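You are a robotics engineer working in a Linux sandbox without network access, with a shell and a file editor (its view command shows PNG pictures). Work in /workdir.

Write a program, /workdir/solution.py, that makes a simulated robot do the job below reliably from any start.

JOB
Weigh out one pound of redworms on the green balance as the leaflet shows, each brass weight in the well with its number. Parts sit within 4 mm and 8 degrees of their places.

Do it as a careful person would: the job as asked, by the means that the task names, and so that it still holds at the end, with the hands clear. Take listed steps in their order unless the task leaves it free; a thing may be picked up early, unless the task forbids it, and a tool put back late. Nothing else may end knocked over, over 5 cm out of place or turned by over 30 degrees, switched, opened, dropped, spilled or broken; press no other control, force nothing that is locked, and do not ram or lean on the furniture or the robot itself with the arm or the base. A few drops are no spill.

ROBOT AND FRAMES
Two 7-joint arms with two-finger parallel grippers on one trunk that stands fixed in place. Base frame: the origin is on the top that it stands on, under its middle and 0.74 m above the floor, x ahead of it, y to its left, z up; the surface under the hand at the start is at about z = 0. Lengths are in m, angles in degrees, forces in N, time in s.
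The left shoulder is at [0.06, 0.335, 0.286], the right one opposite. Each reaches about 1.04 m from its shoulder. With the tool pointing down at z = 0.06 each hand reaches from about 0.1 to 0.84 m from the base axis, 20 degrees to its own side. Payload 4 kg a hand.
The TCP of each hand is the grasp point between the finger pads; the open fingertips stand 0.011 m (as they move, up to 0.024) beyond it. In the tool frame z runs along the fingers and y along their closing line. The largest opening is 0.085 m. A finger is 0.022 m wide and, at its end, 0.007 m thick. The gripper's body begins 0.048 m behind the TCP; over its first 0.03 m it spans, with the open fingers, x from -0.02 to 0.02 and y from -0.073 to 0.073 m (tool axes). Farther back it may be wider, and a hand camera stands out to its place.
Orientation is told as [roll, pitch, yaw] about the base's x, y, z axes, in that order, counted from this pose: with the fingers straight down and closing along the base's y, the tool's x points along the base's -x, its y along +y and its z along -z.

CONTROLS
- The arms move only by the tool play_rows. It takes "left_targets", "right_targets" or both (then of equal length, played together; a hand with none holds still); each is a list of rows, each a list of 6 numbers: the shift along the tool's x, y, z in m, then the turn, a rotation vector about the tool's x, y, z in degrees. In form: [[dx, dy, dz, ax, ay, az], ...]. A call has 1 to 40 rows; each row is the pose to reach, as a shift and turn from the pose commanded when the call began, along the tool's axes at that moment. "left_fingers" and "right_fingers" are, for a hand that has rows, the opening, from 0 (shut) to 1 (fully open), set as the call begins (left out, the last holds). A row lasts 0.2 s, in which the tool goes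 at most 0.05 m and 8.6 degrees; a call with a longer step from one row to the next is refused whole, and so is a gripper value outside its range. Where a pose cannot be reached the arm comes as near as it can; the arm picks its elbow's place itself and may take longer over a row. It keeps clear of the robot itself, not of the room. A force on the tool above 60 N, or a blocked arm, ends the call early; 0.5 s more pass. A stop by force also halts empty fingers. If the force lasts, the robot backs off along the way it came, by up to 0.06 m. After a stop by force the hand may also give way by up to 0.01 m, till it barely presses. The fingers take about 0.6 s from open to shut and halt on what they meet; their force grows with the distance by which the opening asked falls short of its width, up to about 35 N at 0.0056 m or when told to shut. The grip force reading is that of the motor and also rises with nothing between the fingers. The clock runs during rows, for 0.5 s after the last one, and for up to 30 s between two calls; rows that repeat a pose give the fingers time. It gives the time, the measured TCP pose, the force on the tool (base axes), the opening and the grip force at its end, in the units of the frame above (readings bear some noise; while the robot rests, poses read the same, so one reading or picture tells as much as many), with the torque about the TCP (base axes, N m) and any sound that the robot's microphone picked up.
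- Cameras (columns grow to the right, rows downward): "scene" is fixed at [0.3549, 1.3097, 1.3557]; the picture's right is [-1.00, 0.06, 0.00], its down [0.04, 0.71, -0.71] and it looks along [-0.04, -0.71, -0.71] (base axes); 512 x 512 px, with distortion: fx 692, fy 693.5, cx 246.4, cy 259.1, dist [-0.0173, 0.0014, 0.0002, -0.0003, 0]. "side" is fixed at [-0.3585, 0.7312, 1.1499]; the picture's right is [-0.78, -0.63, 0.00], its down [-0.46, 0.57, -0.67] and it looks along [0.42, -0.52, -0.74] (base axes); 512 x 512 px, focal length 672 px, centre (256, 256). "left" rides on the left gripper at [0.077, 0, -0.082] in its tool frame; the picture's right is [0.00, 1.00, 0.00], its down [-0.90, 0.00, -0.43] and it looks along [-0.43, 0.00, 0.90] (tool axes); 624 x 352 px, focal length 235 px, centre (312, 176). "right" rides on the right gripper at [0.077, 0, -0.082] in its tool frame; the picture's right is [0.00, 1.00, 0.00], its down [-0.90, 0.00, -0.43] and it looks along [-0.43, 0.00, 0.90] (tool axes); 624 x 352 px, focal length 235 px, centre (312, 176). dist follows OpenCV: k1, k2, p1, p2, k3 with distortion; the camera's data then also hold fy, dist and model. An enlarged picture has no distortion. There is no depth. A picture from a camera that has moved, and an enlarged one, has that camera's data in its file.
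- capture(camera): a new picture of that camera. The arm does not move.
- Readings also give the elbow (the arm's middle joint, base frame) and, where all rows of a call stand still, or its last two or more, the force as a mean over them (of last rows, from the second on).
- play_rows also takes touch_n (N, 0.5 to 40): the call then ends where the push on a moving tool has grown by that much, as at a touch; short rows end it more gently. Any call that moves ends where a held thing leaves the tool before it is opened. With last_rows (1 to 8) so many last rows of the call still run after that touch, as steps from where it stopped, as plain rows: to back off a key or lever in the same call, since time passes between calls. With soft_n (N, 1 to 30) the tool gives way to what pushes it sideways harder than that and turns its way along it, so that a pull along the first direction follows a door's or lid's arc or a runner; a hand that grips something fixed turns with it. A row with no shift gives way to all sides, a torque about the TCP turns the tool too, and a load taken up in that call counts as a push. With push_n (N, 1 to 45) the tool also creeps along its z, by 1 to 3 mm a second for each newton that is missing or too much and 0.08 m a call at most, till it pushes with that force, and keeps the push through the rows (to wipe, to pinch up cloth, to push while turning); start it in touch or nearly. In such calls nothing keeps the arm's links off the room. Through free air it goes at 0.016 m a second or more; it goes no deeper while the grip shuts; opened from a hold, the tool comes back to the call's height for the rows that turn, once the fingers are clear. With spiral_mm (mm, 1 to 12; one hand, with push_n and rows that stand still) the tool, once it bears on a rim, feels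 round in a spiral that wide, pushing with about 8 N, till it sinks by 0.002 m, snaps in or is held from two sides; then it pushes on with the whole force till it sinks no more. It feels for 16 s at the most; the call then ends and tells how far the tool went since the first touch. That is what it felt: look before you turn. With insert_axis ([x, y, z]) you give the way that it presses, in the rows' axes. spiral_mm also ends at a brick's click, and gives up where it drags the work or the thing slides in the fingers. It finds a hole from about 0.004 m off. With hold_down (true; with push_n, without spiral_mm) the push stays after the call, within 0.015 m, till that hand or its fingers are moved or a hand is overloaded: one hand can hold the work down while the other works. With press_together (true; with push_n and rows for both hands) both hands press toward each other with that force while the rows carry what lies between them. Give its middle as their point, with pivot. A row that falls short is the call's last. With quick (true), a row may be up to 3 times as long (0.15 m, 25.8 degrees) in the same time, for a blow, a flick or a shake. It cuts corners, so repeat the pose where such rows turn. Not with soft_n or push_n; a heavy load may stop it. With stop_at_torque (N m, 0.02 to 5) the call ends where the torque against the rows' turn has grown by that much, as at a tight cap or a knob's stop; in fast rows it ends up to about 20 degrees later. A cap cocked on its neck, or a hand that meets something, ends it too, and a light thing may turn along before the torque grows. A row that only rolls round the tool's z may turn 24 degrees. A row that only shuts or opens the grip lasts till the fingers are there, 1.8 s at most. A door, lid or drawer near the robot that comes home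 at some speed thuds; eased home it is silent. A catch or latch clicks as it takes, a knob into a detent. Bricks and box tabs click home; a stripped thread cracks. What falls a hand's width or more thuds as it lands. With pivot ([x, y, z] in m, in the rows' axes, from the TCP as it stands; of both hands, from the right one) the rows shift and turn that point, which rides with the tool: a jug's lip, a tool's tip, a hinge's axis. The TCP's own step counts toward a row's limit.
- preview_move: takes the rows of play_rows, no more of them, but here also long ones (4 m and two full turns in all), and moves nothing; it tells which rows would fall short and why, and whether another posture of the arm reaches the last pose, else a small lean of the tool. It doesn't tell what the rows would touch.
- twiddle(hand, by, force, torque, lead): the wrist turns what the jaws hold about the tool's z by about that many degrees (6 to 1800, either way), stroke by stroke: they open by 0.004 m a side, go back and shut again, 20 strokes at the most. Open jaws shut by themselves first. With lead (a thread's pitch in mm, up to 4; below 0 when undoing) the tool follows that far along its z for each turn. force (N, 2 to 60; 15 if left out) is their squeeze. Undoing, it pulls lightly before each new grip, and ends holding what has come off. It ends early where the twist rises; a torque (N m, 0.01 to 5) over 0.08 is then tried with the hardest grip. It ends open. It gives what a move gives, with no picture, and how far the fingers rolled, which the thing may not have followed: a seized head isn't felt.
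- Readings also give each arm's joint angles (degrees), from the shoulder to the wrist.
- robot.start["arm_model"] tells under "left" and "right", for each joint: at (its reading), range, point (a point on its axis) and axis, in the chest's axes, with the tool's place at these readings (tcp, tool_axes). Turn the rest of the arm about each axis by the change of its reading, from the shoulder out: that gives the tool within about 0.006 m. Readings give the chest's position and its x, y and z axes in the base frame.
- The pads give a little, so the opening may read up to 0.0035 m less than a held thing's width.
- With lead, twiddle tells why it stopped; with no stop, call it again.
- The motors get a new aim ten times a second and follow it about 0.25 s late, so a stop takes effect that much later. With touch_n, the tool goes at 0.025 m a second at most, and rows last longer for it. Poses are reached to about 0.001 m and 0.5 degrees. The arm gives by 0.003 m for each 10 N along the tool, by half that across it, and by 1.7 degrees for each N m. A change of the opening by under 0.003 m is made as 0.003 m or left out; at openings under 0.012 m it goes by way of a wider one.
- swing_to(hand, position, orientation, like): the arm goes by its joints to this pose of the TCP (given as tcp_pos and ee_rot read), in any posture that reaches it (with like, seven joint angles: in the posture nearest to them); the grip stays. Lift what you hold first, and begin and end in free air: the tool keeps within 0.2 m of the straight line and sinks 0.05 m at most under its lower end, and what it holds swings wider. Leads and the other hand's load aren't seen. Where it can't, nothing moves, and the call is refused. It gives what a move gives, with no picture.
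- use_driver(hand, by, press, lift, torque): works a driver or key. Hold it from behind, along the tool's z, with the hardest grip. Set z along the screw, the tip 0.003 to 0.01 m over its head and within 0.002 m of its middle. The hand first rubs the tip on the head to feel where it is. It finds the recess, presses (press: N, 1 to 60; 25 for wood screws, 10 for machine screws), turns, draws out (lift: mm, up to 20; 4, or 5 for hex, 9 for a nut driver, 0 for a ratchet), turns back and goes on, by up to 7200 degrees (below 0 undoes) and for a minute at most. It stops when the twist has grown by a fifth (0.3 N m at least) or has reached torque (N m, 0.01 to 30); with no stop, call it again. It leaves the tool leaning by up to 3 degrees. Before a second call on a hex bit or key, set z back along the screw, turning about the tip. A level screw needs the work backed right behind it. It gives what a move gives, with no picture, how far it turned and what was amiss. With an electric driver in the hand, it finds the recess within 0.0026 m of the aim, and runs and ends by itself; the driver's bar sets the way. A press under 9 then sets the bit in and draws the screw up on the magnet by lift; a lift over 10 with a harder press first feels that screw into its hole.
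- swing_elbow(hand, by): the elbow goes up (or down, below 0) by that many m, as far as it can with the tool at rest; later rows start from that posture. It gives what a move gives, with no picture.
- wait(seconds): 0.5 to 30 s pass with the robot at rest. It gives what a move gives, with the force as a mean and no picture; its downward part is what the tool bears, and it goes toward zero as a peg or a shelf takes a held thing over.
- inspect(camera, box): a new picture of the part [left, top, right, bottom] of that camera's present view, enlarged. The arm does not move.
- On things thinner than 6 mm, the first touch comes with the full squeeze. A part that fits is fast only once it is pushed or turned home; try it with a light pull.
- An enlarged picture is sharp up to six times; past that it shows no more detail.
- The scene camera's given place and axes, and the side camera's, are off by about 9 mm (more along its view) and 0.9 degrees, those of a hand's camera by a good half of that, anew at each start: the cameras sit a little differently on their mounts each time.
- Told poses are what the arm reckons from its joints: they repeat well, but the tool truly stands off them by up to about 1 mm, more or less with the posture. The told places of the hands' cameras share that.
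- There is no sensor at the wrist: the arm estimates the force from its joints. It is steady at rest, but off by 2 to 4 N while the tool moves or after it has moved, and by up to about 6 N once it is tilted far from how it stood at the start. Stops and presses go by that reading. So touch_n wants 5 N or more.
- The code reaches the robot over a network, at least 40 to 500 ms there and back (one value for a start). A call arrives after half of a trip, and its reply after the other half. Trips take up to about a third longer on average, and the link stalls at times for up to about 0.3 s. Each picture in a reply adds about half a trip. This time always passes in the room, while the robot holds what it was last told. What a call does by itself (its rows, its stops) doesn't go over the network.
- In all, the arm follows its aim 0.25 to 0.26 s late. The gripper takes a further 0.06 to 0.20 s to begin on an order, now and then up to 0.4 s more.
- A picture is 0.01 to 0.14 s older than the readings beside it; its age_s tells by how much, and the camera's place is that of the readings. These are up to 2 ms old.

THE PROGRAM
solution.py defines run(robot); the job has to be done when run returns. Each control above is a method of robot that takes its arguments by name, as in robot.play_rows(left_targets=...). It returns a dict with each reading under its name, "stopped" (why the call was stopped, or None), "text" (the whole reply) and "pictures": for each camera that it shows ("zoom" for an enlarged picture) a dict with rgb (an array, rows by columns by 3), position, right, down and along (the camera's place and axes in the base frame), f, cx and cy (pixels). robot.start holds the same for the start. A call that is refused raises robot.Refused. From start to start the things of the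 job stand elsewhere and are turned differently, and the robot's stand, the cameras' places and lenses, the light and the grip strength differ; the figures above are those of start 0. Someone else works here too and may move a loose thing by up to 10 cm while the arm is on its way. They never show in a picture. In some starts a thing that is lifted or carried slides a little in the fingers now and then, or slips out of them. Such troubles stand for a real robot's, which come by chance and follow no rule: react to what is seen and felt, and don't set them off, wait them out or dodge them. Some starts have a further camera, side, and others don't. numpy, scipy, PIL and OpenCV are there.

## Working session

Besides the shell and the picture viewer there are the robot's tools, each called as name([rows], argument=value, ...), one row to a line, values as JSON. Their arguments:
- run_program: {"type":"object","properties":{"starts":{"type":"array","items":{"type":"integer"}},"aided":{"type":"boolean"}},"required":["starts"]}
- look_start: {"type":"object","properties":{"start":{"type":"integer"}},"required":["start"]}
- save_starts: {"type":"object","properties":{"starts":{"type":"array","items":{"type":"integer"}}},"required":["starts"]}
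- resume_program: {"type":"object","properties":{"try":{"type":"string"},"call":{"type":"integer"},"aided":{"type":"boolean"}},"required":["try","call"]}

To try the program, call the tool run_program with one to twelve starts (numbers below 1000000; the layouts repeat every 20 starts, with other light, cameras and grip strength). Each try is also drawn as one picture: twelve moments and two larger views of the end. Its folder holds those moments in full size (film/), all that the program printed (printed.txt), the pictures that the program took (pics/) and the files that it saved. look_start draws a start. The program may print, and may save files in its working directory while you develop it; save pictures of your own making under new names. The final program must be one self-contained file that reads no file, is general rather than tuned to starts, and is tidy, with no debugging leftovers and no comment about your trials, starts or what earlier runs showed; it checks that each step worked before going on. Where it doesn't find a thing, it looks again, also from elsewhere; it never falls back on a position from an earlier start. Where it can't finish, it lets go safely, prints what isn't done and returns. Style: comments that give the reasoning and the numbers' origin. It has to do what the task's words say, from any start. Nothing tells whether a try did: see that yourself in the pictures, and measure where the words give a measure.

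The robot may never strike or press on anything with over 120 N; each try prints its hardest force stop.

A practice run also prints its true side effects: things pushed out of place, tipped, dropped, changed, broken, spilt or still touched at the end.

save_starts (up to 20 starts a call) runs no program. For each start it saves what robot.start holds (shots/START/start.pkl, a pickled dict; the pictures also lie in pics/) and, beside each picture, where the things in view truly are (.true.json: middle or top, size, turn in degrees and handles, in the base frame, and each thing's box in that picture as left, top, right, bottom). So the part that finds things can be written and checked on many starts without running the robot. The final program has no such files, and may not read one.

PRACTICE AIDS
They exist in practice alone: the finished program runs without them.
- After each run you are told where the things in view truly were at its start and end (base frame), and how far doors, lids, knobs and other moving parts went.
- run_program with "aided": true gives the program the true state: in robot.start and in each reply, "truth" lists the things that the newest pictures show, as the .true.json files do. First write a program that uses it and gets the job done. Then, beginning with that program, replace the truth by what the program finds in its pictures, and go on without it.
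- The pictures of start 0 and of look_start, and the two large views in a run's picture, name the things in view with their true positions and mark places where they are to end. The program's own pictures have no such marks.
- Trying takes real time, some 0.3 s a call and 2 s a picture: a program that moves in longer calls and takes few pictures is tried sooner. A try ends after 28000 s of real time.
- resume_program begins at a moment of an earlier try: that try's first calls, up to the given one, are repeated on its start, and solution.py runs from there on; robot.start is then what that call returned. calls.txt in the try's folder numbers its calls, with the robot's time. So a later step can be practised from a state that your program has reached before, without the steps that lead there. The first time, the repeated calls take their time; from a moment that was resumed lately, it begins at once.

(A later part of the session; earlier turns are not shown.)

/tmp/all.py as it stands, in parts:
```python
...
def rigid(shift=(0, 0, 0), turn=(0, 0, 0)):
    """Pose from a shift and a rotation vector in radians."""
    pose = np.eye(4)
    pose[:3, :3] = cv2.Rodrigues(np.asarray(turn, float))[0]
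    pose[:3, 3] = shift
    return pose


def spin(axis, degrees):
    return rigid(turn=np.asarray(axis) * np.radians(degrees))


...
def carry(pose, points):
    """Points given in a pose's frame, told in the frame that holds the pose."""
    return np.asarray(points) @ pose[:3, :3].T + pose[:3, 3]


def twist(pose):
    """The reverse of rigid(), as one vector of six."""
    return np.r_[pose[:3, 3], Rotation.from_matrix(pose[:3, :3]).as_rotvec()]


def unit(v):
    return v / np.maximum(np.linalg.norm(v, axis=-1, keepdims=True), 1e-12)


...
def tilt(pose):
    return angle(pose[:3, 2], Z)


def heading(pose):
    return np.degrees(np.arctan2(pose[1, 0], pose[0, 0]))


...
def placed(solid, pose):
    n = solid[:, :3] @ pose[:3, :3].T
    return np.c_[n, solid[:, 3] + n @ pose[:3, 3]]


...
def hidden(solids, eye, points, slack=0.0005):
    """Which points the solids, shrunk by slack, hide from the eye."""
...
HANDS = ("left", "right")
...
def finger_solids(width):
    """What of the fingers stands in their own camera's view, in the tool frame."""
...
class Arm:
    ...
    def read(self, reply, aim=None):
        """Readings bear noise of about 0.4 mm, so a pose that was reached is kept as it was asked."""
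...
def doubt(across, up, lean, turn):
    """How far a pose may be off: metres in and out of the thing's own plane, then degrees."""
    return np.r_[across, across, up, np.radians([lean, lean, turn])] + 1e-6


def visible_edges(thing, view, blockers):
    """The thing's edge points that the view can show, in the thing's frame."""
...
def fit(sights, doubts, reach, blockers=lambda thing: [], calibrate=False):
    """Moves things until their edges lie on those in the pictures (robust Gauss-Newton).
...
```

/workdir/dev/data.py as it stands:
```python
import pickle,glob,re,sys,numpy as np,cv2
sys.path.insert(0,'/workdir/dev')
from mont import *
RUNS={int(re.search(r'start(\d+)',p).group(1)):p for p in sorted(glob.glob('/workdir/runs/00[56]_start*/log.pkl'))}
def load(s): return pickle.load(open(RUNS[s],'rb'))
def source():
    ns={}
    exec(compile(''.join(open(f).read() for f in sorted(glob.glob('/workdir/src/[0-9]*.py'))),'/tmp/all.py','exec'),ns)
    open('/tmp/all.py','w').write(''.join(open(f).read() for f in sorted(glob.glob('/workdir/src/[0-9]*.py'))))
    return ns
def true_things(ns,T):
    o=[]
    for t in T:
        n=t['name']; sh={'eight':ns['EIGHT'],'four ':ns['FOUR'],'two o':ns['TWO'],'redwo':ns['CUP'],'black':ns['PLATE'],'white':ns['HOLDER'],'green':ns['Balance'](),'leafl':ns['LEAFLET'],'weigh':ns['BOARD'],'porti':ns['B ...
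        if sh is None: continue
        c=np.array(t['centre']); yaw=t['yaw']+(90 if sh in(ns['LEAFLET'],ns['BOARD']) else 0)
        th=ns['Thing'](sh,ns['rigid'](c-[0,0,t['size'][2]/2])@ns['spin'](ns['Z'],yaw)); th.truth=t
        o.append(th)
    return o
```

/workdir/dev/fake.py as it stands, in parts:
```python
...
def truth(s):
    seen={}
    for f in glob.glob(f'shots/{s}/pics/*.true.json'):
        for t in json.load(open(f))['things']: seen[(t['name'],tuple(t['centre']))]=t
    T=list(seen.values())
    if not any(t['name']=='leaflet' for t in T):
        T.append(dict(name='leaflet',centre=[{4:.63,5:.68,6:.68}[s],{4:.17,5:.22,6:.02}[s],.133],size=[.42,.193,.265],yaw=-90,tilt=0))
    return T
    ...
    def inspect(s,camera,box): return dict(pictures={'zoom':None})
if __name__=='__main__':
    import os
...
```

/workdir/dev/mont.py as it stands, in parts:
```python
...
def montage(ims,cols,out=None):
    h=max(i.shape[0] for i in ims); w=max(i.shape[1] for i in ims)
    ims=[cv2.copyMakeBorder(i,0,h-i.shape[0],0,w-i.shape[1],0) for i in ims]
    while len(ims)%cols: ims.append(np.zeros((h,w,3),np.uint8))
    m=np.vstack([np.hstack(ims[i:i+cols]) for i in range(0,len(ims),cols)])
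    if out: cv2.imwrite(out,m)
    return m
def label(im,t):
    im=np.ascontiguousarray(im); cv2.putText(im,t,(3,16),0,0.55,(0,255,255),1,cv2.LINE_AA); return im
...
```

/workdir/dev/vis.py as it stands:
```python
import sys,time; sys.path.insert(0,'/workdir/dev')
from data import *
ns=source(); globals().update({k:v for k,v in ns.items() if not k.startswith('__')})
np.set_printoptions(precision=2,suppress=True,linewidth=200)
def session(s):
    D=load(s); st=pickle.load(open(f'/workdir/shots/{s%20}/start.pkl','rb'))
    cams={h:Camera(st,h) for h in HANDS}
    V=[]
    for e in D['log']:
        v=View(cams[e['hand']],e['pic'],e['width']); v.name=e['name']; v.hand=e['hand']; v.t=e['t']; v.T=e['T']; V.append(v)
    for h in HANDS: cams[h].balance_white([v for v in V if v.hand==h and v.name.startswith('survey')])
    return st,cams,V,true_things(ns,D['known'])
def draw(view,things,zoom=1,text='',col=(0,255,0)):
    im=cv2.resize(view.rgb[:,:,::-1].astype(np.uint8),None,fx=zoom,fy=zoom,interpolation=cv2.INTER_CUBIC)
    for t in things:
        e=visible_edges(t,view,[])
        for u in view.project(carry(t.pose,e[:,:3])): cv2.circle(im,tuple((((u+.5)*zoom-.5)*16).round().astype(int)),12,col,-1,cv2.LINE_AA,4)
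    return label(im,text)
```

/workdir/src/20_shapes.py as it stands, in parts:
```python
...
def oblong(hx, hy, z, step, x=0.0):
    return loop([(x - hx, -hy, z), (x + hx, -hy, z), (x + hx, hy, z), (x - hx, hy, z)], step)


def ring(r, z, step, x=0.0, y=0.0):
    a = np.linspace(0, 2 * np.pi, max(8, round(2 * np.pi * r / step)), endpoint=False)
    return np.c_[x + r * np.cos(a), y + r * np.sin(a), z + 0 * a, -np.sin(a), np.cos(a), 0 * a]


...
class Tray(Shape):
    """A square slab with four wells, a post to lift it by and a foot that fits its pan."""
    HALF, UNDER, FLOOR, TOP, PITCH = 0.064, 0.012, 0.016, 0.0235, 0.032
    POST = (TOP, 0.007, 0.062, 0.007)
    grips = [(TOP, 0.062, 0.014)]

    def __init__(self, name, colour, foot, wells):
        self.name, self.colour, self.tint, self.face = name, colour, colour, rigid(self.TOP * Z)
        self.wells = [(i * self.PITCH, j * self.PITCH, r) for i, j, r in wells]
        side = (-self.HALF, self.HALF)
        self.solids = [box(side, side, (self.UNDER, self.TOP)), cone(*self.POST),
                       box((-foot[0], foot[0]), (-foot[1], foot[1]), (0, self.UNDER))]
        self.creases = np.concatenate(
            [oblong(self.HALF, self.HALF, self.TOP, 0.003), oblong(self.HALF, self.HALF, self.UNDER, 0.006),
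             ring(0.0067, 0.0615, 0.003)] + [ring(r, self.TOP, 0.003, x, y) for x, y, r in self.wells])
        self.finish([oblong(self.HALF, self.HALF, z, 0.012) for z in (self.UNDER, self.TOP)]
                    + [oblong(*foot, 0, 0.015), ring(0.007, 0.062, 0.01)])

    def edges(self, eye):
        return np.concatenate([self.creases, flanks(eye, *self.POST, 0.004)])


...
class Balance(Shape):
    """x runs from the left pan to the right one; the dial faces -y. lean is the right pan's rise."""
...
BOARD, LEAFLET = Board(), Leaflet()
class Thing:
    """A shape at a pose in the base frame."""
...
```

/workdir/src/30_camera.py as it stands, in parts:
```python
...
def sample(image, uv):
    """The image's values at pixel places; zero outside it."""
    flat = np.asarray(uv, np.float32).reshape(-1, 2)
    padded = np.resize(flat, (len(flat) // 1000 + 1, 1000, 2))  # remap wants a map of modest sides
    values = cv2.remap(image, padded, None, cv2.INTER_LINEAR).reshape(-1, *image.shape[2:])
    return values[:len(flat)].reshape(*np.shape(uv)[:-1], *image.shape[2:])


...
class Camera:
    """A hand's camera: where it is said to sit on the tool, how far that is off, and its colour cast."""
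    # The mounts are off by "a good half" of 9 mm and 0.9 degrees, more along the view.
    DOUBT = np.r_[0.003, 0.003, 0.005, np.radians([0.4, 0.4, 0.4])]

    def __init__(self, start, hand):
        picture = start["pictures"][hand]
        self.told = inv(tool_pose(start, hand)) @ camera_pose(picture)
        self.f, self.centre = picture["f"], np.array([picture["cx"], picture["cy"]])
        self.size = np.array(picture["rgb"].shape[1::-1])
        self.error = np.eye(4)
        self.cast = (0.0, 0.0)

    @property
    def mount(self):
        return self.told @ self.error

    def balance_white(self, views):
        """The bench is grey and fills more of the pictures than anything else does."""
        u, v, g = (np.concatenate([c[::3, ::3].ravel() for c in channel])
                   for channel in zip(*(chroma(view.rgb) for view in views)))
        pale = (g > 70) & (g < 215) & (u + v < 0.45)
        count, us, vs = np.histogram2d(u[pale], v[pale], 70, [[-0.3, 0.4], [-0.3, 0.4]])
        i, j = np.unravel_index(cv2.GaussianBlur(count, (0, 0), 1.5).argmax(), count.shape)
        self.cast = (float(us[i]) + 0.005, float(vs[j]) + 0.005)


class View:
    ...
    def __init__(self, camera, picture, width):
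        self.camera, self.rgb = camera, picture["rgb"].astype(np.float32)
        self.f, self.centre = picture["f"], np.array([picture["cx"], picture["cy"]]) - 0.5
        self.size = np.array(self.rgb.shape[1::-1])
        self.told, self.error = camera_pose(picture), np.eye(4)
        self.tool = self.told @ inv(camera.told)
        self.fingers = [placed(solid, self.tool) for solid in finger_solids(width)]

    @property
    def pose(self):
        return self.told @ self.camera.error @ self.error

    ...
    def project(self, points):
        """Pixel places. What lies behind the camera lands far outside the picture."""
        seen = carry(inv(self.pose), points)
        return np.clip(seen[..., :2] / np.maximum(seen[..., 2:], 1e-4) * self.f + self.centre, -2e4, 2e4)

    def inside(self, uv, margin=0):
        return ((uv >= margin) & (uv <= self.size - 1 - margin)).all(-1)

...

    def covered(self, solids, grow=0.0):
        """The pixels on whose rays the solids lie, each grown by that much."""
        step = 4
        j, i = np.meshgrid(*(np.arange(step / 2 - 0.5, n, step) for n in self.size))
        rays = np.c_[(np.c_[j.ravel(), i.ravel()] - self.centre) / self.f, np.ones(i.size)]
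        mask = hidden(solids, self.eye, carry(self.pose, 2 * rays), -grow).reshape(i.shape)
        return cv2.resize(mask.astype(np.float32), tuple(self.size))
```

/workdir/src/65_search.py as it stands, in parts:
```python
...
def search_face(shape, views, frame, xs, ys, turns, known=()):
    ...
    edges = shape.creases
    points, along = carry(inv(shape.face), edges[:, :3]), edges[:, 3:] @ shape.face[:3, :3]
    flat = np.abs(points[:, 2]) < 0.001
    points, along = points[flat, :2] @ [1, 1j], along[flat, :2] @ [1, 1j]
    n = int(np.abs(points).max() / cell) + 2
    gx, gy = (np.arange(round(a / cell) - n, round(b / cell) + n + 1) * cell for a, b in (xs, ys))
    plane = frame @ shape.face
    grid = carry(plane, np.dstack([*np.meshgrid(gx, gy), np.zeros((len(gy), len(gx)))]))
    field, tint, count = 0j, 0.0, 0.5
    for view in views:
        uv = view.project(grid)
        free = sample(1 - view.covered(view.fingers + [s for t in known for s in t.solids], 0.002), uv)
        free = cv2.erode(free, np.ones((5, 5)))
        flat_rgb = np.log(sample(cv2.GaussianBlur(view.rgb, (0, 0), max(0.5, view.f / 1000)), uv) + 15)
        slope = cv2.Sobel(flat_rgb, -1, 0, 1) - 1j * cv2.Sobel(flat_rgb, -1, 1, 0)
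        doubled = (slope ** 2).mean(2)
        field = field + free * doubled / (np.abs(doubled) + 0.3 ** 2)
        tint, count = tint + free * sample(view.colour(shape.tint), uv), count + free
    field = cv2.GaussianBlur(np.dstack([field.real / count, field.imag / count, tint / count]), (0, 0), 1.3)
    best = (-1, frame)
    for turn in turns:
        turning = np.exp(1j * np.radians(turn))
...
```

```bash
cd /workdir && python3 - <<'E'
p='src/30_camera.py'; s=open(p).read()
s=s.replace('''        self.fingers = [placed(solid, self.tool) for solid in finger_solids(width)]
''','''        self.fingers = [placed(solid, self.tool) for solid in finger_solids(width)]
        self.colour, self.outline = lru_cache(self.colour), lru_cache(self.outline)
''')
a=s.index("    def covered(")
s=s[:a]+'''    def outline(self, thing, pose):
        """The pixels that a thing covers (None: the fingers), with 2 mm to spare. pose keys the cache."""
        step = 4
        j, i = np.meshgrid(*(np.arange(step / 2 - 0.5, n, step) for n in self.size))
        rays = unit(np.dstack([(np.dstack([j, i]) - self.centre) / self.f, np.ones(i.shape)])) @ self.pose[:3, :3].T
        mask = np.ones(i.shape, bool)
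        if thing:
            mask = np.linalg.norm(np.cross(rays, thing.middle - self.eye), axis=2) < thing.shape.radius + 0.01
        mask[mask] = hidden(thing.solids if thing else self.fingers, self.eye, self.eye + 2 * rays[mask], -0.002)
        return mask

    def free(self, known):
        """1 where the picture shows neither the fingers nor a known thing, else 0."""
        masks = [self.outline(None, None)] + [self.outline(t, t.pose.tobytes()) for t in known]
        return cv2.resize(1 - np.any(masks, 0).astype(np.float32), tuple(self.size))

'''
open(p,'w').write(s)
p='src/65_search.py'; s=open(p).read()
s=s.replace('''        free = sample(1 - view.covered(view.fingers + [s for t in known for s in t.solids], 0.002), uv)
        free = cv2.erode(free, np.ones((5, 5)))
''','''        free = cv2.erode(sample(view.free(known), uv), np.ones((5, 5)))
        if not free.any():
            continue
''')
s=s.replace("field, tint, count = 0j, 0.0, 0.5","field, tint, count = np.zeros(grid.shape[:2], complex), 0.0, np.full(grid.shape[:2], 0.5)")
open(p,'w').write(s)
E
cat > /tmp/t5.py <<'E'
import sys; sys.path.insert(0,'/workdir/dev')
from vis import *
def err(p,t,per=360):
    d=(carry(p,[0,0,t.truth['size'][2]/2])-t.truth['centre'])*1e3; return f'{d[0]:4.1f} {d[1]:4.1f} {d[2]:4.1f} y{(heading(p)-heading(t.pose)+per/2)%per-per/2:4.1f} t{tilt(p)-t.truth["tilt"]:4.1f}'
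rng=np.random.default_rng(0); out={}
for s in map(int,sys.argv[1:]) if sys.argv[1:] else RUNS:
    st,cams,V,T=session(s); S=[v for v in V if v.name.startswith('survey')]
    big=[t for t in T if not t.shape.round and t.shape is not LEAFLET]
    K=[Thing(t.shape,t.pose@rigid([*rng.normal(0,.004,2),0],[0,0,rng.normal(0,.03)])) for t in big]
    bl=lambda th:[x for o in K if o is not th and o.shape is not BOARD for x in o.solids]
    db={k:doubt(.01,.004,4,4) if isinstance(k.shape,Tray) else doubt(.01,0,0,4) for k in K}
    t0=time.time()
    f=fit([(k,v) for k in K for v in S],db,.008,bl,True)
    e1={h:twist(cams[h].error) for h in HANDS}
    sg=[(k,v) for k in K for v in S]+[(k,v) for k,t in zip(K,big) for v in V if v.name==t.truth['name']]
    f=fit(sg,db,.003,bl,True)
    print(s,'time',round(time.time()-t0,1),'found',f[len(K)*len(S):])
    for h in HANDS:
        e=twist(cams[h].error); print('  ',h[0],e[:3]*1e3,np.degrees(e[3:]),'survey-only diff',(e1[h]-e)[:3]*1e3,np.degrees((e1[h]-e)[3:]),'view rms',np.std([twist(v.error) for _,v in sg if v.hand==h],0)*np.r_[[1e3]*3,[57.3]*3])
    print('  ',' | '.join(k.shape.colour+' '+err(k.pose,t) for k,t in zip(K,big) if k.shape is not BOARD))
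    out[s]=({h:cams[h].error for h in HANDS},[(t.truth['name'],k.pose) for k,t in zip(K,big)])
    if len(sys.argv)==2: montage([draw(v,[k]) for k,v in sg[len(K)*len(S):]],3,'v/a.png')
if len(sys.argv)==1: pickle.dump(out,open('dev/cal.pkl','wb'))
E
timeout 550 python3 /tmp/t5.py 14 3 4 17
```

```text
14 time 3.9 found [0.68 0.61 0.66 0.65 0.68 0.66 0.92 0.93 0.89 0.87 0.97 0.94]
   l [ -1.6    2.9  -16.52] [ 0.54 -0.2   0.14] survey-only diff [-1.42  0.04  0.44] [-0.04  0.19 -0.05] view rms [0.26 0.21 0.28 0.04 0.03 0.03]
   r [3.38 2.93 5.42] [-0.15  0.21  0.05] survey-only diff [-0.01 -0.64 -0.41] [-0.06  0.01 -0.09] view rms [0.35 0.19 0.48 0.03 0.05 0.04]
   green  1.2 -0.9  0.0 y 0.5 t 0.0 | black -0.3  0.5  1.1 y 0.2 t 0.2 | white  0.8  0.4  1.5 y 0.1 t 0.2
3 time 3.1 found [0.56 0.56 0.67 0.58 0.64 0.64 0.9  0.93 0.95 0.96 0.95 0.96]
   l [  5.87   1.82 -14.02] [-0.24 -0.07  0.46] survey-only diff [ 0.71 -1.68  1.  ] [-0.24 -0.12 -0.06] view rms [0.33 0.19 0.41 0.04 0.04 0.04]
   r [ 0.86  3.72 -1.07] [-0.3   0.34  0.41] survey-only diff [ 1.42  0.42 -1.  ] [ 0.03 -0.27 -0.01] view rms [0.27 0.2  0.35 0.06 0.02 0.02]
   green  0.3 -1.7  0.0 y-0.1 t 0.0 | black  0.6  0.2  0.7 y 0.3 t 0.1 | white -0.2 -0.9  1.4 y-0.1 t 0.1
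4 time 3.1 found [0.63 0.64 0.61 0.52 0.49 0.64 0.59 0.48 0.59 0.98 0.97 0.96]
   l [0.92 2.03 2.01] [0.1  0.3  0.01] survey-only diff [-0.03  0.08  0.04] [ 0.   -0.01  0.01] view rms [0.31 0.14 0.24 0.04 0.06 0.05]
   r [-0.83  0.44  8.45] [-0.01 -0.06 -0.36] survey-only diff [-0.43 -0.95 -0.02] [-0.19  0.1  -0.02] view rms [0.34 0.24 0.29 0.04 0.06 0.04]
   green -0.1  0.2 -0.0 y 0.4 t 0.0 | black  0.3 -0.8 -2.8 y-0.4 t-4.2 | white -0.9  1.1  1.3 y-0.5 t 0.0
17 time 3.5 found [0.48 0.73 0.72 0.65 0.62 0.61 0.95 0.92 0.89 0.9  0.94 0.96]
   l [1.5  3.   2.94] [-0.4   0.12 -0.42] survey-only diff [-0.52 -0.64 -0.75] [-0.09  0.02  0.01] view rms [0.39 0.42 0.59 0.04 0.1  0.03]
   r [-2.45 -5.74 -7.71] [ 0.13 -0.41  0.22] survey-only diff [-0.44 -0.49 -0.23] [-0.08  0.07  0.  ] view rms [0.37 0.2  0.26 0.07 0.06 0.02]
   green -1.1  2.7  0.0 y 0.5 t 0.0 | black -0.0 -0.7  1.3 y 0.2 t 0.1 | white -0.0  0.0  1.5 y-0.3 t 0.0
```

```bash
cd /workdir && sed -i 's/DOUBT = np.r_\[0.003, 0.003, 0.005, np/DOUBT = np.r_[0.004, 0.004, 0.009, np/' src/30_camera.py && sed -i "s/montage(\[draw(v,\[k\]) for k,v in sg\[len(K)\*len(S):\]\],3,'v\/a.png')/montage([draw(v,[k],1.5) for k,v in sg[len(K)*len(S):][:6]],2,'v\/a.png')/" /tmp/t5.py && python3 /tmp/t5.py 17
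```

```text
17 time 3.8 found [0.52 0.66 0.55 0.65 0.66 0.61 0.95 0.92 0.88 0.9  0.94 0.96]
   l [2.3  2.91 2.95] [-0.39 -0.05 -0.44] survey-only diff [-0.29  0.15  0.2 ] [-0.03 -0.    0.04] view rms [0.26 0.22 0.59 0.04 0.05 0.05]
   r [-2.41 -5.97 -7.63] [ 0.1  -0.42  0.31] survey-only diff [ 0.09 -0.31 -0.52] [-0.06  0.02 -0.02] view rms [0.32 0.17 0.41 0.06 0.06 0.04]
   green -0.8  2.6  0.0 y 0.1 t 0.0 | black  0.1 -0.5  1.2 y 0.2 t 0.1 | white -0.0 -0.1  1.4 y-0.4 t 0.1
```

View /workdir/v/a.png

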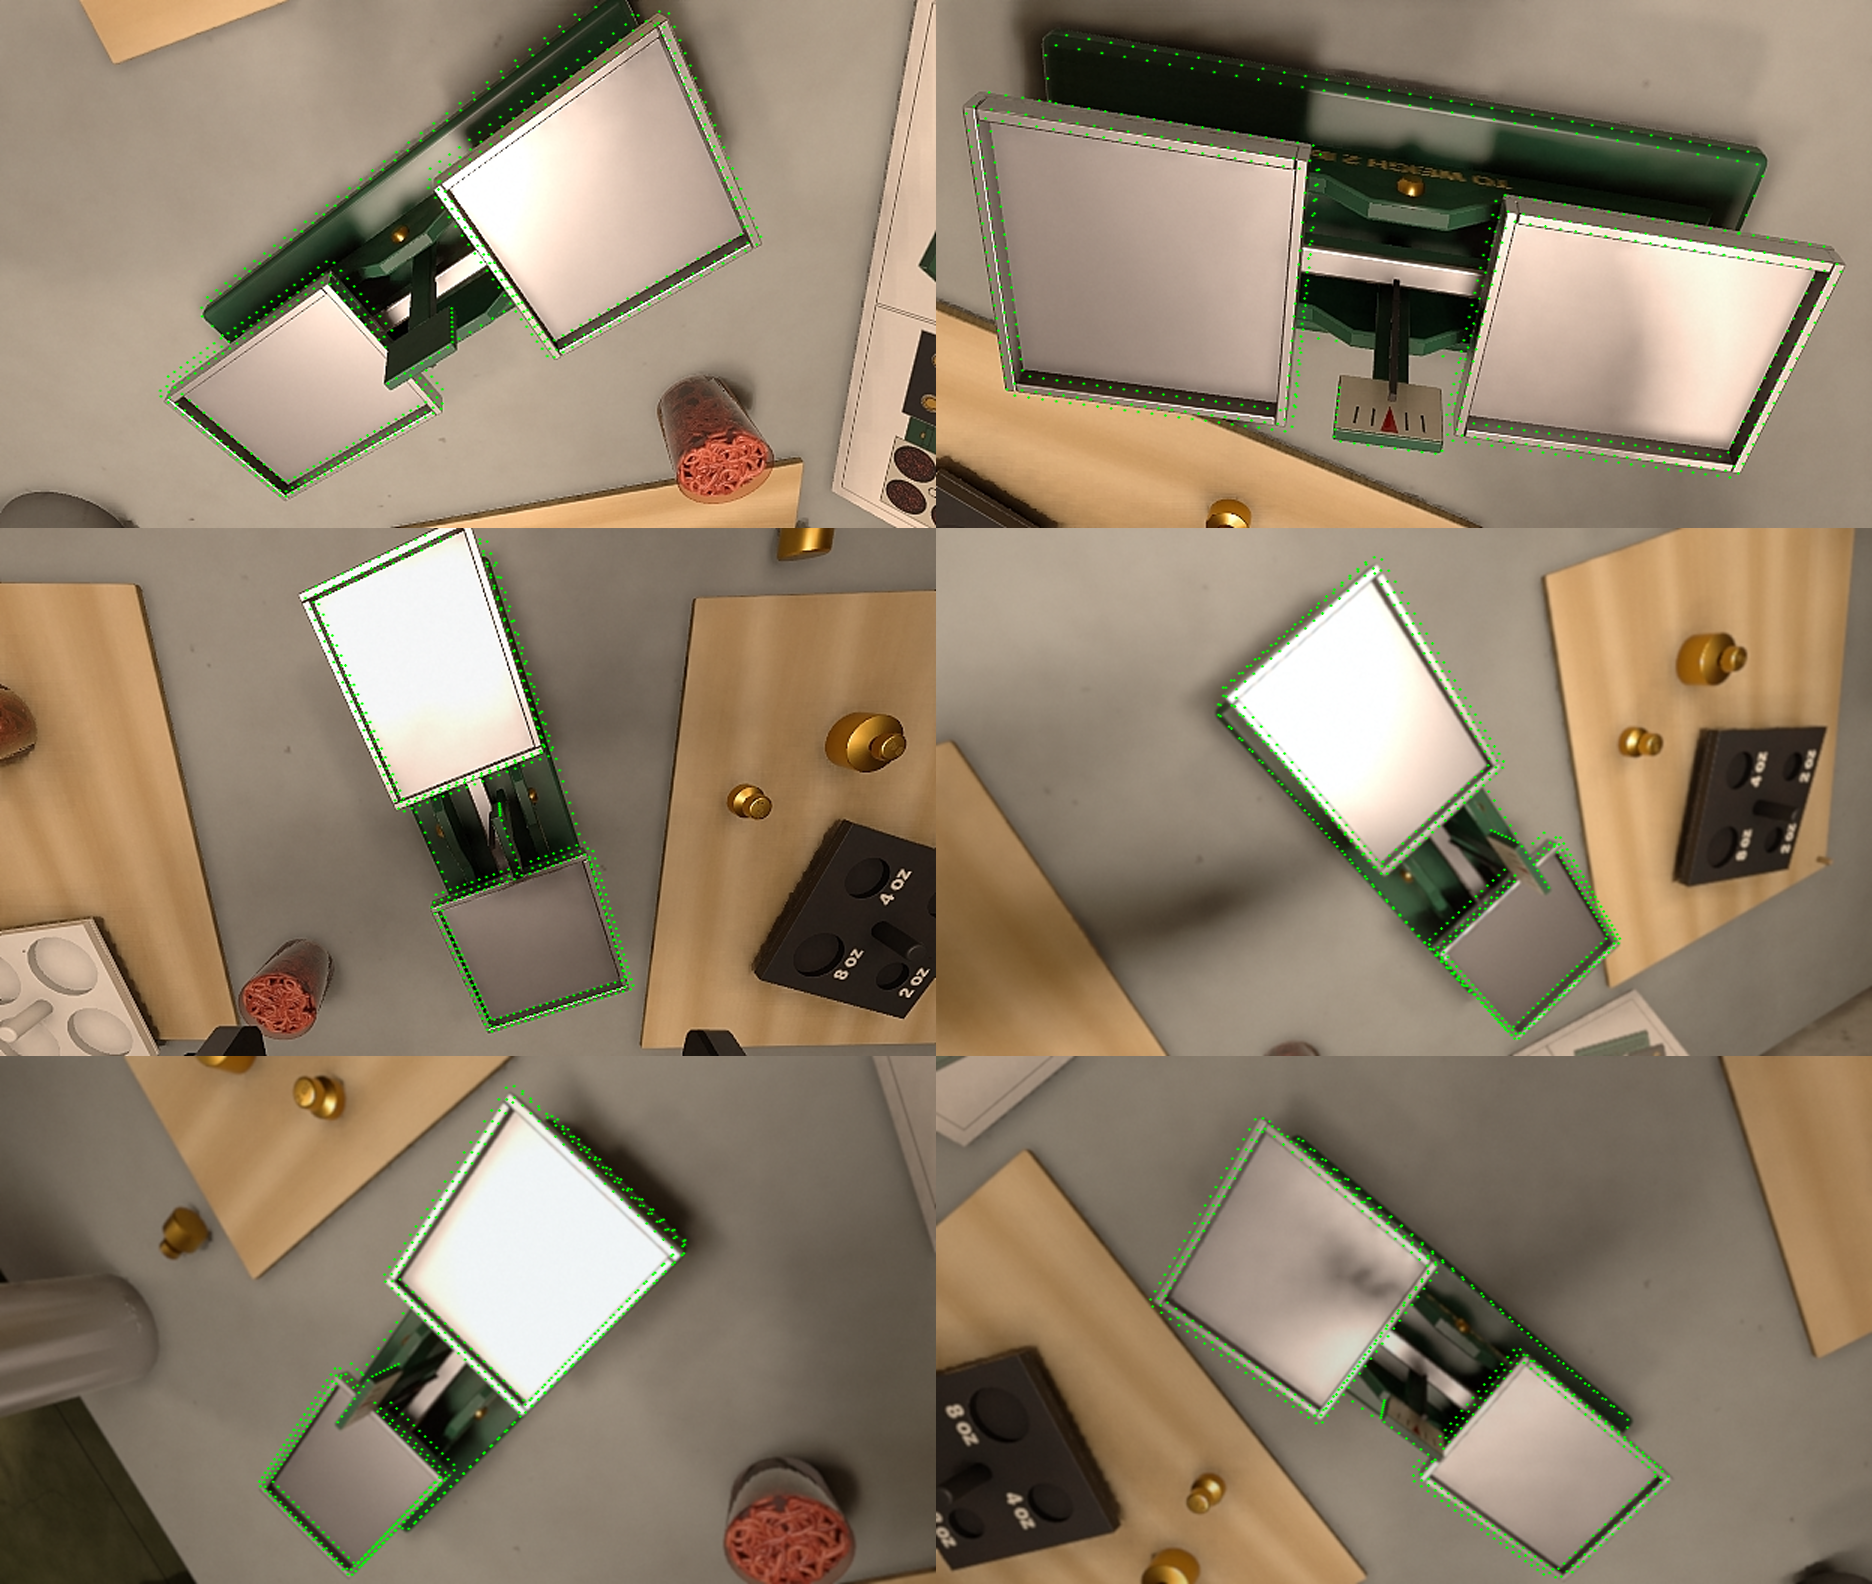

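```bash
cd /workdir && cat > dev/tomo.py <<'E'
# calibrates each logged start with poses tied to the truth, and caches errors and poses
import sys; sys.path.insert(0,'/workdir/dev')
from vis import *
out={}
for s in RUNS:
    st,cams,V,T=session(s); S=[v for v in V if v.name.startswith('survey')]
    big=[t for t in T if not t.shape.round and t.shape is not LEAFLET and t.truth['tilt']<2]
    for t in big:
        if isinstance(t.shape,Tray): t.pose[2,3]=0.009
        if t.shape is BOARD: t.pose[2,3]=0
    bl=lambda th:[x for o in T if o is not th and o.shape not in(BOARD,LEAFLET) for x in o.solids]
    db={k:doubt(.0003,.002 if isinstance(k.shape,Tray) else 0,.7*k.truth['tilt'],.3) for k in big}
    P={k:k.pose for k in big}
    sg=[(k,v) for k in big for v in S if not isinstance(k.shape,Balance)]+[(k,v) for k in big for v in V if v.name==k.truth['name'] and isinstance(k.shape,Tray)]
    fit(sg,db,.01,bl,True)
    for k in big: k.pose=P[k]
    sg=[(k,v) for k in big for v in S]+[(k,v) for k in big for v in V if v.name==k.truth['name']]
    f=fit(sg,db,.0015,bl,True)
    out[s]=dict(err={h:cams[h].error for h in HANDS},poses={tuple(k.truth['centre']):k.pose for k in big},views=[v.error for v in V])
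    print(s,f[len(big)*len(S):],[round(k.pose[2,3]*1e3,1) for k in big if isinstance(k.shape,Tray)])
pickle.dump(out,open('dev/cal.pkl','wb'))
E
cat >> dev/vis.py <<'E'
def calibrated(s):
    st,cams,V,T=session(s); c=pickle.load(open('/workdir/dev/cal.pkl','rb'))[s]
    for h in HANDS: cams[h].error=c['err'][h]
    for v,e in zip(V,c['views']): v.error=e
    for t in T: t.pose=c['poses'].get(tuple(t.truth['centre']),t.pose)
    return st,cams,V,T
def slope(v):
    g=cv2.GaussianBlur(v.rgb,(0,0),.6); l=g.mean(2)+25
    return np.dstack([cv2.Sobel(g,-1,1,0,ksize=1),cv2.Sobel(g,-1,0,1,ksize=1)])/l[...,None]
def response(v,G,pts,along):
    uv=v.project(pts); a=unit(v.project(pts+1e-4*along)-uv); ok=v.inside(uv,2)
    gx,gy=sample(np.ascontiguousarray(G[...,:3]),uv),sample(np.ascontiguousarray(G[...,3:]),uv)
    c=np.linalg.norm(gx*a[...,1:]-gy*a[...,:1],axis=-1)
    return c/(c+.25)*ok,ok
def show(acc,a,z,name,marks=()):
    im=acc/np.percentile(acc,99.9); im=cv2.applyColorMap((np.clip((im-im.min())/(1-im.min()),0,1)**2*255).astype(np.uint8)[::-1],cv2.COLORMAP_INFERNO)
    k=int(min(370/len(a),420/len(z))) or 1; im=cv2.resize(im,None,fx=k,fy=k,interpolation=cv2.INTER_CUBIC)
    pk=(acc==cv2.dilate(acc,np.ones((7,7))))&(acc>np.percentile(acc,90)); pk[[0,-1]]=0; pk[:,[0,-1]]=0
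    o=sorted([(acc[i,j],a[j],z[i]) for i,j in zip(*np.nonzero(pk))])[::-1][:7]
    print(name,' '.join(f'({x*1e3:.1f},{y*1e3:.1f}|{w:.2f})' for w,x,y in o))
    for x,y in marks: cv2.circle(im,(int(((x-a[0])/(a[1]-a[0])+.5)*k),int(((z[-1]-y)/(z[1]-z[0])+.5)*k)),3,(255,255,0),1)
    return label(im,name)
E
cat > /tmp/t6.py <<'E'
import sys; sys.path.insert(0,'/workdir/dev')
from vis import *
A={}; d=.0002
def add(name,a,z,v,G,t,f,ts,marks):
    aa,zz=np.meshgrid(a,z); r=n=0
    for u in ts:
        p,al=f(aa,zz,u); x,ok=response(v,G,carry(t.pose,p),t.pose[:3,:3]@al); r=r+x; n=n+ok
    e=A.setdefault(name,[0,1e-3,a,z,marks]); e[0]=e[0]+r; e[1]=e[1]+n
for s in RUNS:
    st,cams,V,T=calibrated(s)
    for t in T:
        for v in V:
            if v.name!=t.truth['name'] or t.truth['tilt']>0 or t.shape.round: continue
            G=slope(v)
            if isinstance(t.shape,Balance):
                for side,(ix,iy) in Balance.PANS.items():
                    z=np.arange(.064,.088,d); M=lambda i:[(i,.082),(i,.073),(i+.003,.082),(i+.003,.069)]
                    for sg in(-1,1):
                        add(f'pan{side} y',np.arange(iy-.006,iy+.009,d),z,v,G,t,lambda a,z,u:(np.dstack([0*a+side*.085+u,sg*a,z]),X),(-.03,0,.03),M(iy))
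                        add(f'pan{side} x{sg*side}',np.arange(ix-.006,ix+.009,d),z,v,G,t,lambda a,z,u:(np.dstack([side*.085+sg*a,0*a+u,z]),Y),(-.03,0,.03),M(ix))
                for sg in(-1,1): add('base y',np.arange(.044,.06,d),np.arange(-.004,.02,d),v,G,t,lambda a,z,u:(np.dstack([0*a+u,sg*a,z]),X),(-.1,0,.1),[(.052,0),(.052,.013)])
                add('dial top',np.arange(.002,.02,d),np.arange(.128,.146,d),v,G,t,lambda a,z,u:(np.dstack([0*a+u,a,z]),X),(-.012,.012),[(.011,.138)])
            else:
                t2=Thing(t.shape,t.pose.copy()); t2.pose[2,3]=.009
                for k in range(4):
                    R=spin(Z,90*k)[:3,:3]
                    add(t.shape.colour+' side',np.arange(.045,.07,d),np.arange(-.003,.03,d),v,G,t2,lambda a,z,u:(np.dstack([0*a+u,a,z])@R.T,R@X),(-.045,0,.045),[(.064,.0235),(.064,.012)])
                for x,y,r in t.shape.wells:
                    add(f'{t.shape.colour} well {r*1e3:.1f}',np.arange(r-.006,r+.006,d),np.arange(.01,.03,d),v,G,t2,lambda a,z,u:(np.dstack([x+a*np.cos(u),y+a*np.sin(u),z]),np.array([-np.sin(u),np.cos(u),0])),np.arange(12)*np.pi/6,[(r,.0235),(r,.016)])
montage([show((e[0]/e[1]).astype('f4'),e[2],e[3],k,e[4]) for k,e in A.items()],5,'v/a.png')
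E
python3 dev/tomo.py && python3 /tmp/t6.py
```

```text
0 [0.58 0.67 0.71 0.64 0.54 0.47 0.92 0.89 0.9  0.95 0.94 0.94] [np.float64(9.1), np.float64(10.1)]
14 [0.68 0.67 0.71 0.54 0.67 0.58 0.91 0.93 0.89 0.88 0.97 0.94] [np.float64(10.0), np.float64(11.0)]
10 [0.68 0.6  0.71 0.56 0.59 0.74 0.89 0.95 0.93 0.95 0.97 0.96] [np.float64(9.7), np.float64(11.1)]
11 [0.69 0.43 0.66 0.64 0.7  0.75 0.91 0.94 0.93 0.97 0.96 0.96] [np.float64(9.9), np.float64(10.1)]
12 [0.71 0.66 0.57 0.51 0.64 0.66 0.57 0.9  0.96 0.95 0.96 0.92] [np.float64(9.0), np.float64(10.4)]
16 [0.67 0.66 0.63 0.65 0.63 0.74 0.89 0.89 0.9  0.95 0.96 0.95] [np.float64(9.6), np.float64(10.0)]
17 [0.63 0.67 0.69 0.62 0.65 0.6  0.95 0.92 0.84 0.9  0.95 0.96] [np.float64(9.8), np.float64(10.0)]
18 [0.64 0.61 0.78 0.61 0.58 0.74 0.91 0.93 0.87 0.97 0.96 0.96] [np.float64(9.7), np.float64(11.5)]
3 [0.62 0.46 0.6  0.65 0.64 0.65 0.92 0.93 0.95 0.96 0.95 0.95] [np.float64(9.1), np.float64(10.0)]
4 [0.6  0.64 0.69 0.62 0.47 0.59 0.98 0.97 0.96] [np.float64(9.9)]
6 [0.62 0.63 0.67 0.61 0.72 0.71 0.96 0.94 0.95] [np.float64(10.2)]
9 [0.57 0.7  0.69 0.44 0.65 0.73 0.95 0.95 0.95] [np.float64(11.1)]
pan-1 y (43.3,82.0|0.70) (44.3,71.0|0.69) (40.9,77.4|0.58) (41.1,85.4|0.57) (44.9,78.6|0.57) (45.3,74.2|0.55) (44.7,86.2|0.53)
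pan-1 x1 (55.1,82.6|0.68) (53.5,84.8|0.64) (55.5,73.4|0.64) (52.9,86.4|0.64) (53.9,76.2|0.62) (57.7,78.8|0.58)
pan-1 x-1 (56.3,85.2|0.66) (55.7,82.4|0.64) (54.5,75.8|0.59) (54.7,74.2|0.58) (55.3,78.2|0.58) (56.1,70.8|0.56) (56.1,71.8|0.56)
pan1 y (49.3,82.2|0.69) (50.3,71.2|0.68) (46.9,85.8|0.58) (47.1,77.2|0.57) (51.9,74.4|0.53) (52.1,76.4|0.53)
pan1 x-1 (49.7,83.8|0.68) (50.1,71.4|0.59) (51.1,74.6|0.58) (46.9,77.6|0.56) (46.9,82.0|0.56)
pan1 x1 (49.3,81.8|0.66) (49.1,74.2|0.64) (47.5,85.2|0.63) (47.1,77.6|0.59) (52.5,70.2|0.54)
base y (51.2,19.0|0.41) (51.4,8.8|0.40) (51.0,6.6|0.40) (51.4,3.2|0.39) (51.0,1.4|0.39)
dial top (14.2,138.2|0.58) (11.6,134.0|0.55) (9.6,138.8|0.50) (15.8,134.6|0.46) (8.0,135.6|0.46)
black side (64.0,24.0|0.73) (64.4,13.8|0.30) (63.6,10.2|0.28) (61.4,-0.2|0.28) (61.0,-2.0|0.26)
black well 18.8 (19.0,23.4|0.64) (17.8,19.0|0.53)
black well 15.2 (15.3,23.8|0.64) (14.7,18.6|0.52)
black well 12.3 (12.3,23.6|0.66) (11.3,19.4|0.51)
white side (64.0,24.8|0.69) (65.8,21.8|0.55) (64.0,12.4|0.45) (54.2,24.2|0.39) (62.6,4.2|0.32) (64.2,1.6|0.31) (64.2,3.6|0.31)
white well 25.7 (25.7,24.4|0.56) (23.3,18.0|0.33) (24.9,19.2|0.30)
```

View /workdir/v/a.png

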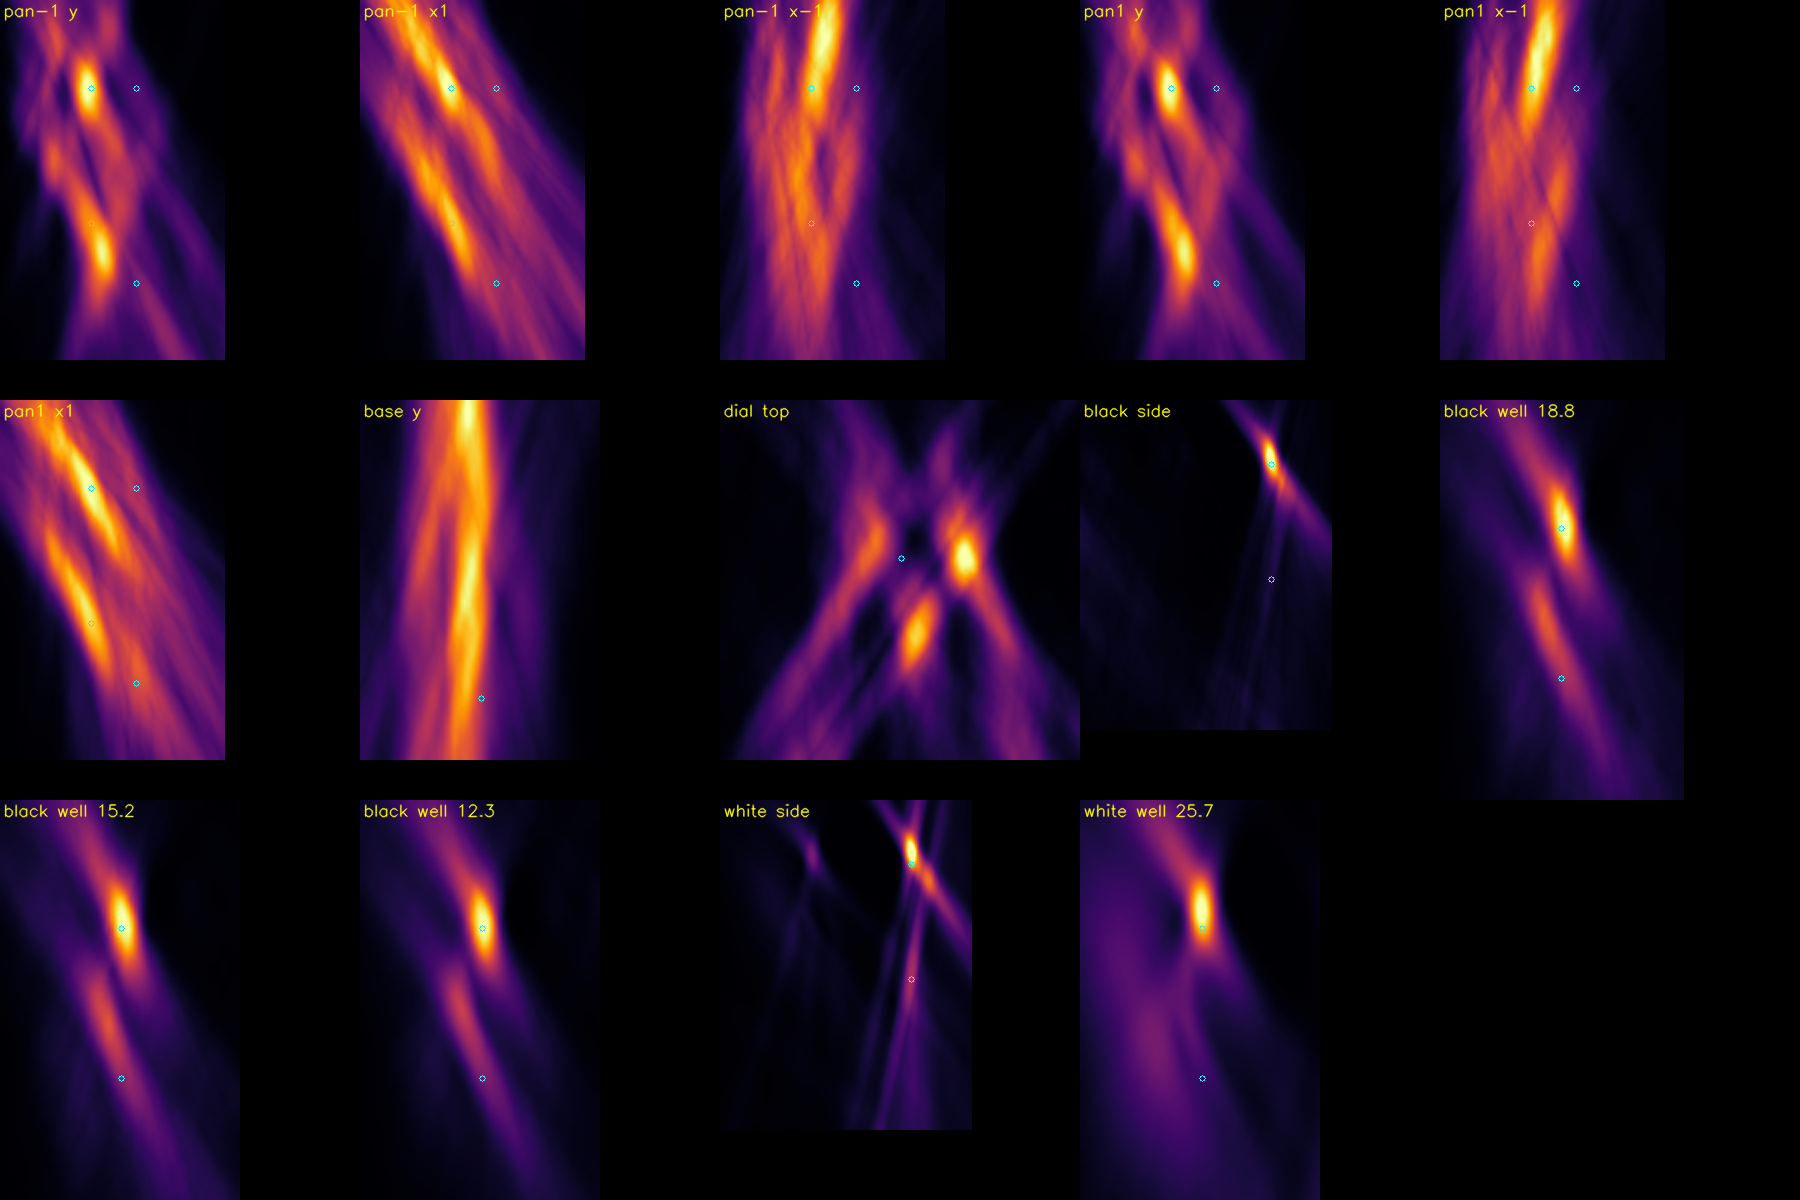

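```bash
cd /workdir && sed -i 's/HALF, UNDER, FLOOR, TOP, PITCH = 0.064, 0.012, 0.016, 0.0235, 0.032/HALF, UNDER, FLOOR, TOP, PITCH = 0.064, 0.012, 0.016, 0.024, 0.032/' src/20_shapes.py && cat > dev/tomo2.py <<'E'
import sys,copy; sys.path.insert(0,'/workdir/dev')
from vis import *
A={}; d=.0001; g=np.arange(-25,26)*d
def add(name,t,v,G,edges,out,nom,k=1):
    sh=copy.copy(t.shape); sh.edges=lambda eye:np.c_[edges,out]
    e=visible_edges(Thing(sh,t.pose),v,[])[::k]
    if not len(e): return
    aa,zz=np.meshgrid(g,g)
    p=e[:,None,None,:3]+aa[None,...,None]*e[:,None,None,6:9]+zz[None,...,None]*Z
    x,ok=response(v,G,carry(t.pose,p),(e[:,3:6]@t.pose[:3,:3].T)[:,None,None])
    r=A.setdefault(name,[0,1e-3,nom]); r[0]=r[0]+x.sum(0); r[1]=r[1]+ok.sum(0)
def outward(e,c):
    o=np.cross(e[:,3:6],Z); return o*np.sign(((e[:,:3]-c)*o).sum(1))[:,None]
def addring(name,t,v,G,r,z,x=0,y=0):
    e=ring(r,z,r/3,x,y); add(name,t,v,G,e,outward(e,[x,y,0]),(r,z))
def report(cols=6):
    montage([show((e[0]/e[1]).astype('f4'),g+e[2][0],g+e[2][1],k,[e[2]]) for k,e in A.items()],cols,'v/a.png')
if __name__=='__main__':
  for s in RUNS:
    st,cams,V,T=calibrated(s)
    for t in T:
        for v in V:
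            if v.name!=t.truth['name'] or t.truth['tilt']>0 or t.shape.round: continue
            G=slope(v); B=Balance
            if isinstance(t.shape,Balance):
                for side,(ix,iy) in B.PANS.items():
                    for n,w,z in(('in',0,B.RIM),('floor',0,B.FLOOR),('out',B.WALL,B.RIM),('under',B.WALL,B.UNDER)):
                        e=oblong(ix+w,iy+w,z,.02,side*.085); add(n,t,v,G,e,outward(e,[side*.085,0,0]),(w,z))
                for z in(0,.013):
                    e=oblong(.135,.052,z,.03); add(f'base{z}',t,v,G,e,outward(e,[0,0,0]),(0,z))
            else:
                for z in(Tray.TOP,Tray.UNDER):
                    e=oblong(.064,.064,z,.02); add(f'{t.shape.colour}{z}',t,v,G,e,outward(e,[0,0,0]),(.064,z))
                for x,y,r in t.shape.wells: addring(f'well{r}',t,v,G,r,Tray.TOP,x,y)
                addring('post'+t.shape.colour,t,v,G,.0067,.0615)
  report()
E
python3 dev/tomo.py | cut -c1-130 | tail -3; python3 dev/tomo2.py | cut -c1-90
```

```text
4 [0.61 0.64 0.69 0.63 0.47 0.59 0.98 0.96 0.96] [np.float64(9.4)]
6 [0.62 0.64 0.67 0.61 0.72 0.71 0.96 0.93 0.95] [np.float64(9.8)]
9 [0.58 0.7  0.69 0.44 0.65 0.73 0.96 0.95 0.95] [np.float64(10.7)]
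in (-0.1,82.1|0.68)
floor (0.0,73.2|0.69)
out 
under (0.6,70.2|0.62)
base0 (-1.0,1.3|0.63)
base0.013 (-0.2,12.9|0.60)
black0.024 (64.0,23.9|0.74)
black0.012 (64.3,13.3|0.58) (63.8,11.2|0.57) (63.9,11.7|0.57)
well0.01875 (18.9,23.2|0.67)
well0.01525 (15.2,23.6|0.66)
well0.0123 (12.4,23.4|0.67)
postblack (6.3,62.5|0.71) (5.8,61.0|0.70)
white0.024 (64.1,24.1|0.70)
white0.012 (64.0,12.1|0.76)
well0.0257 (25.7,23.8|0.57)
postwhite (6.6,61.3|0.49)
```

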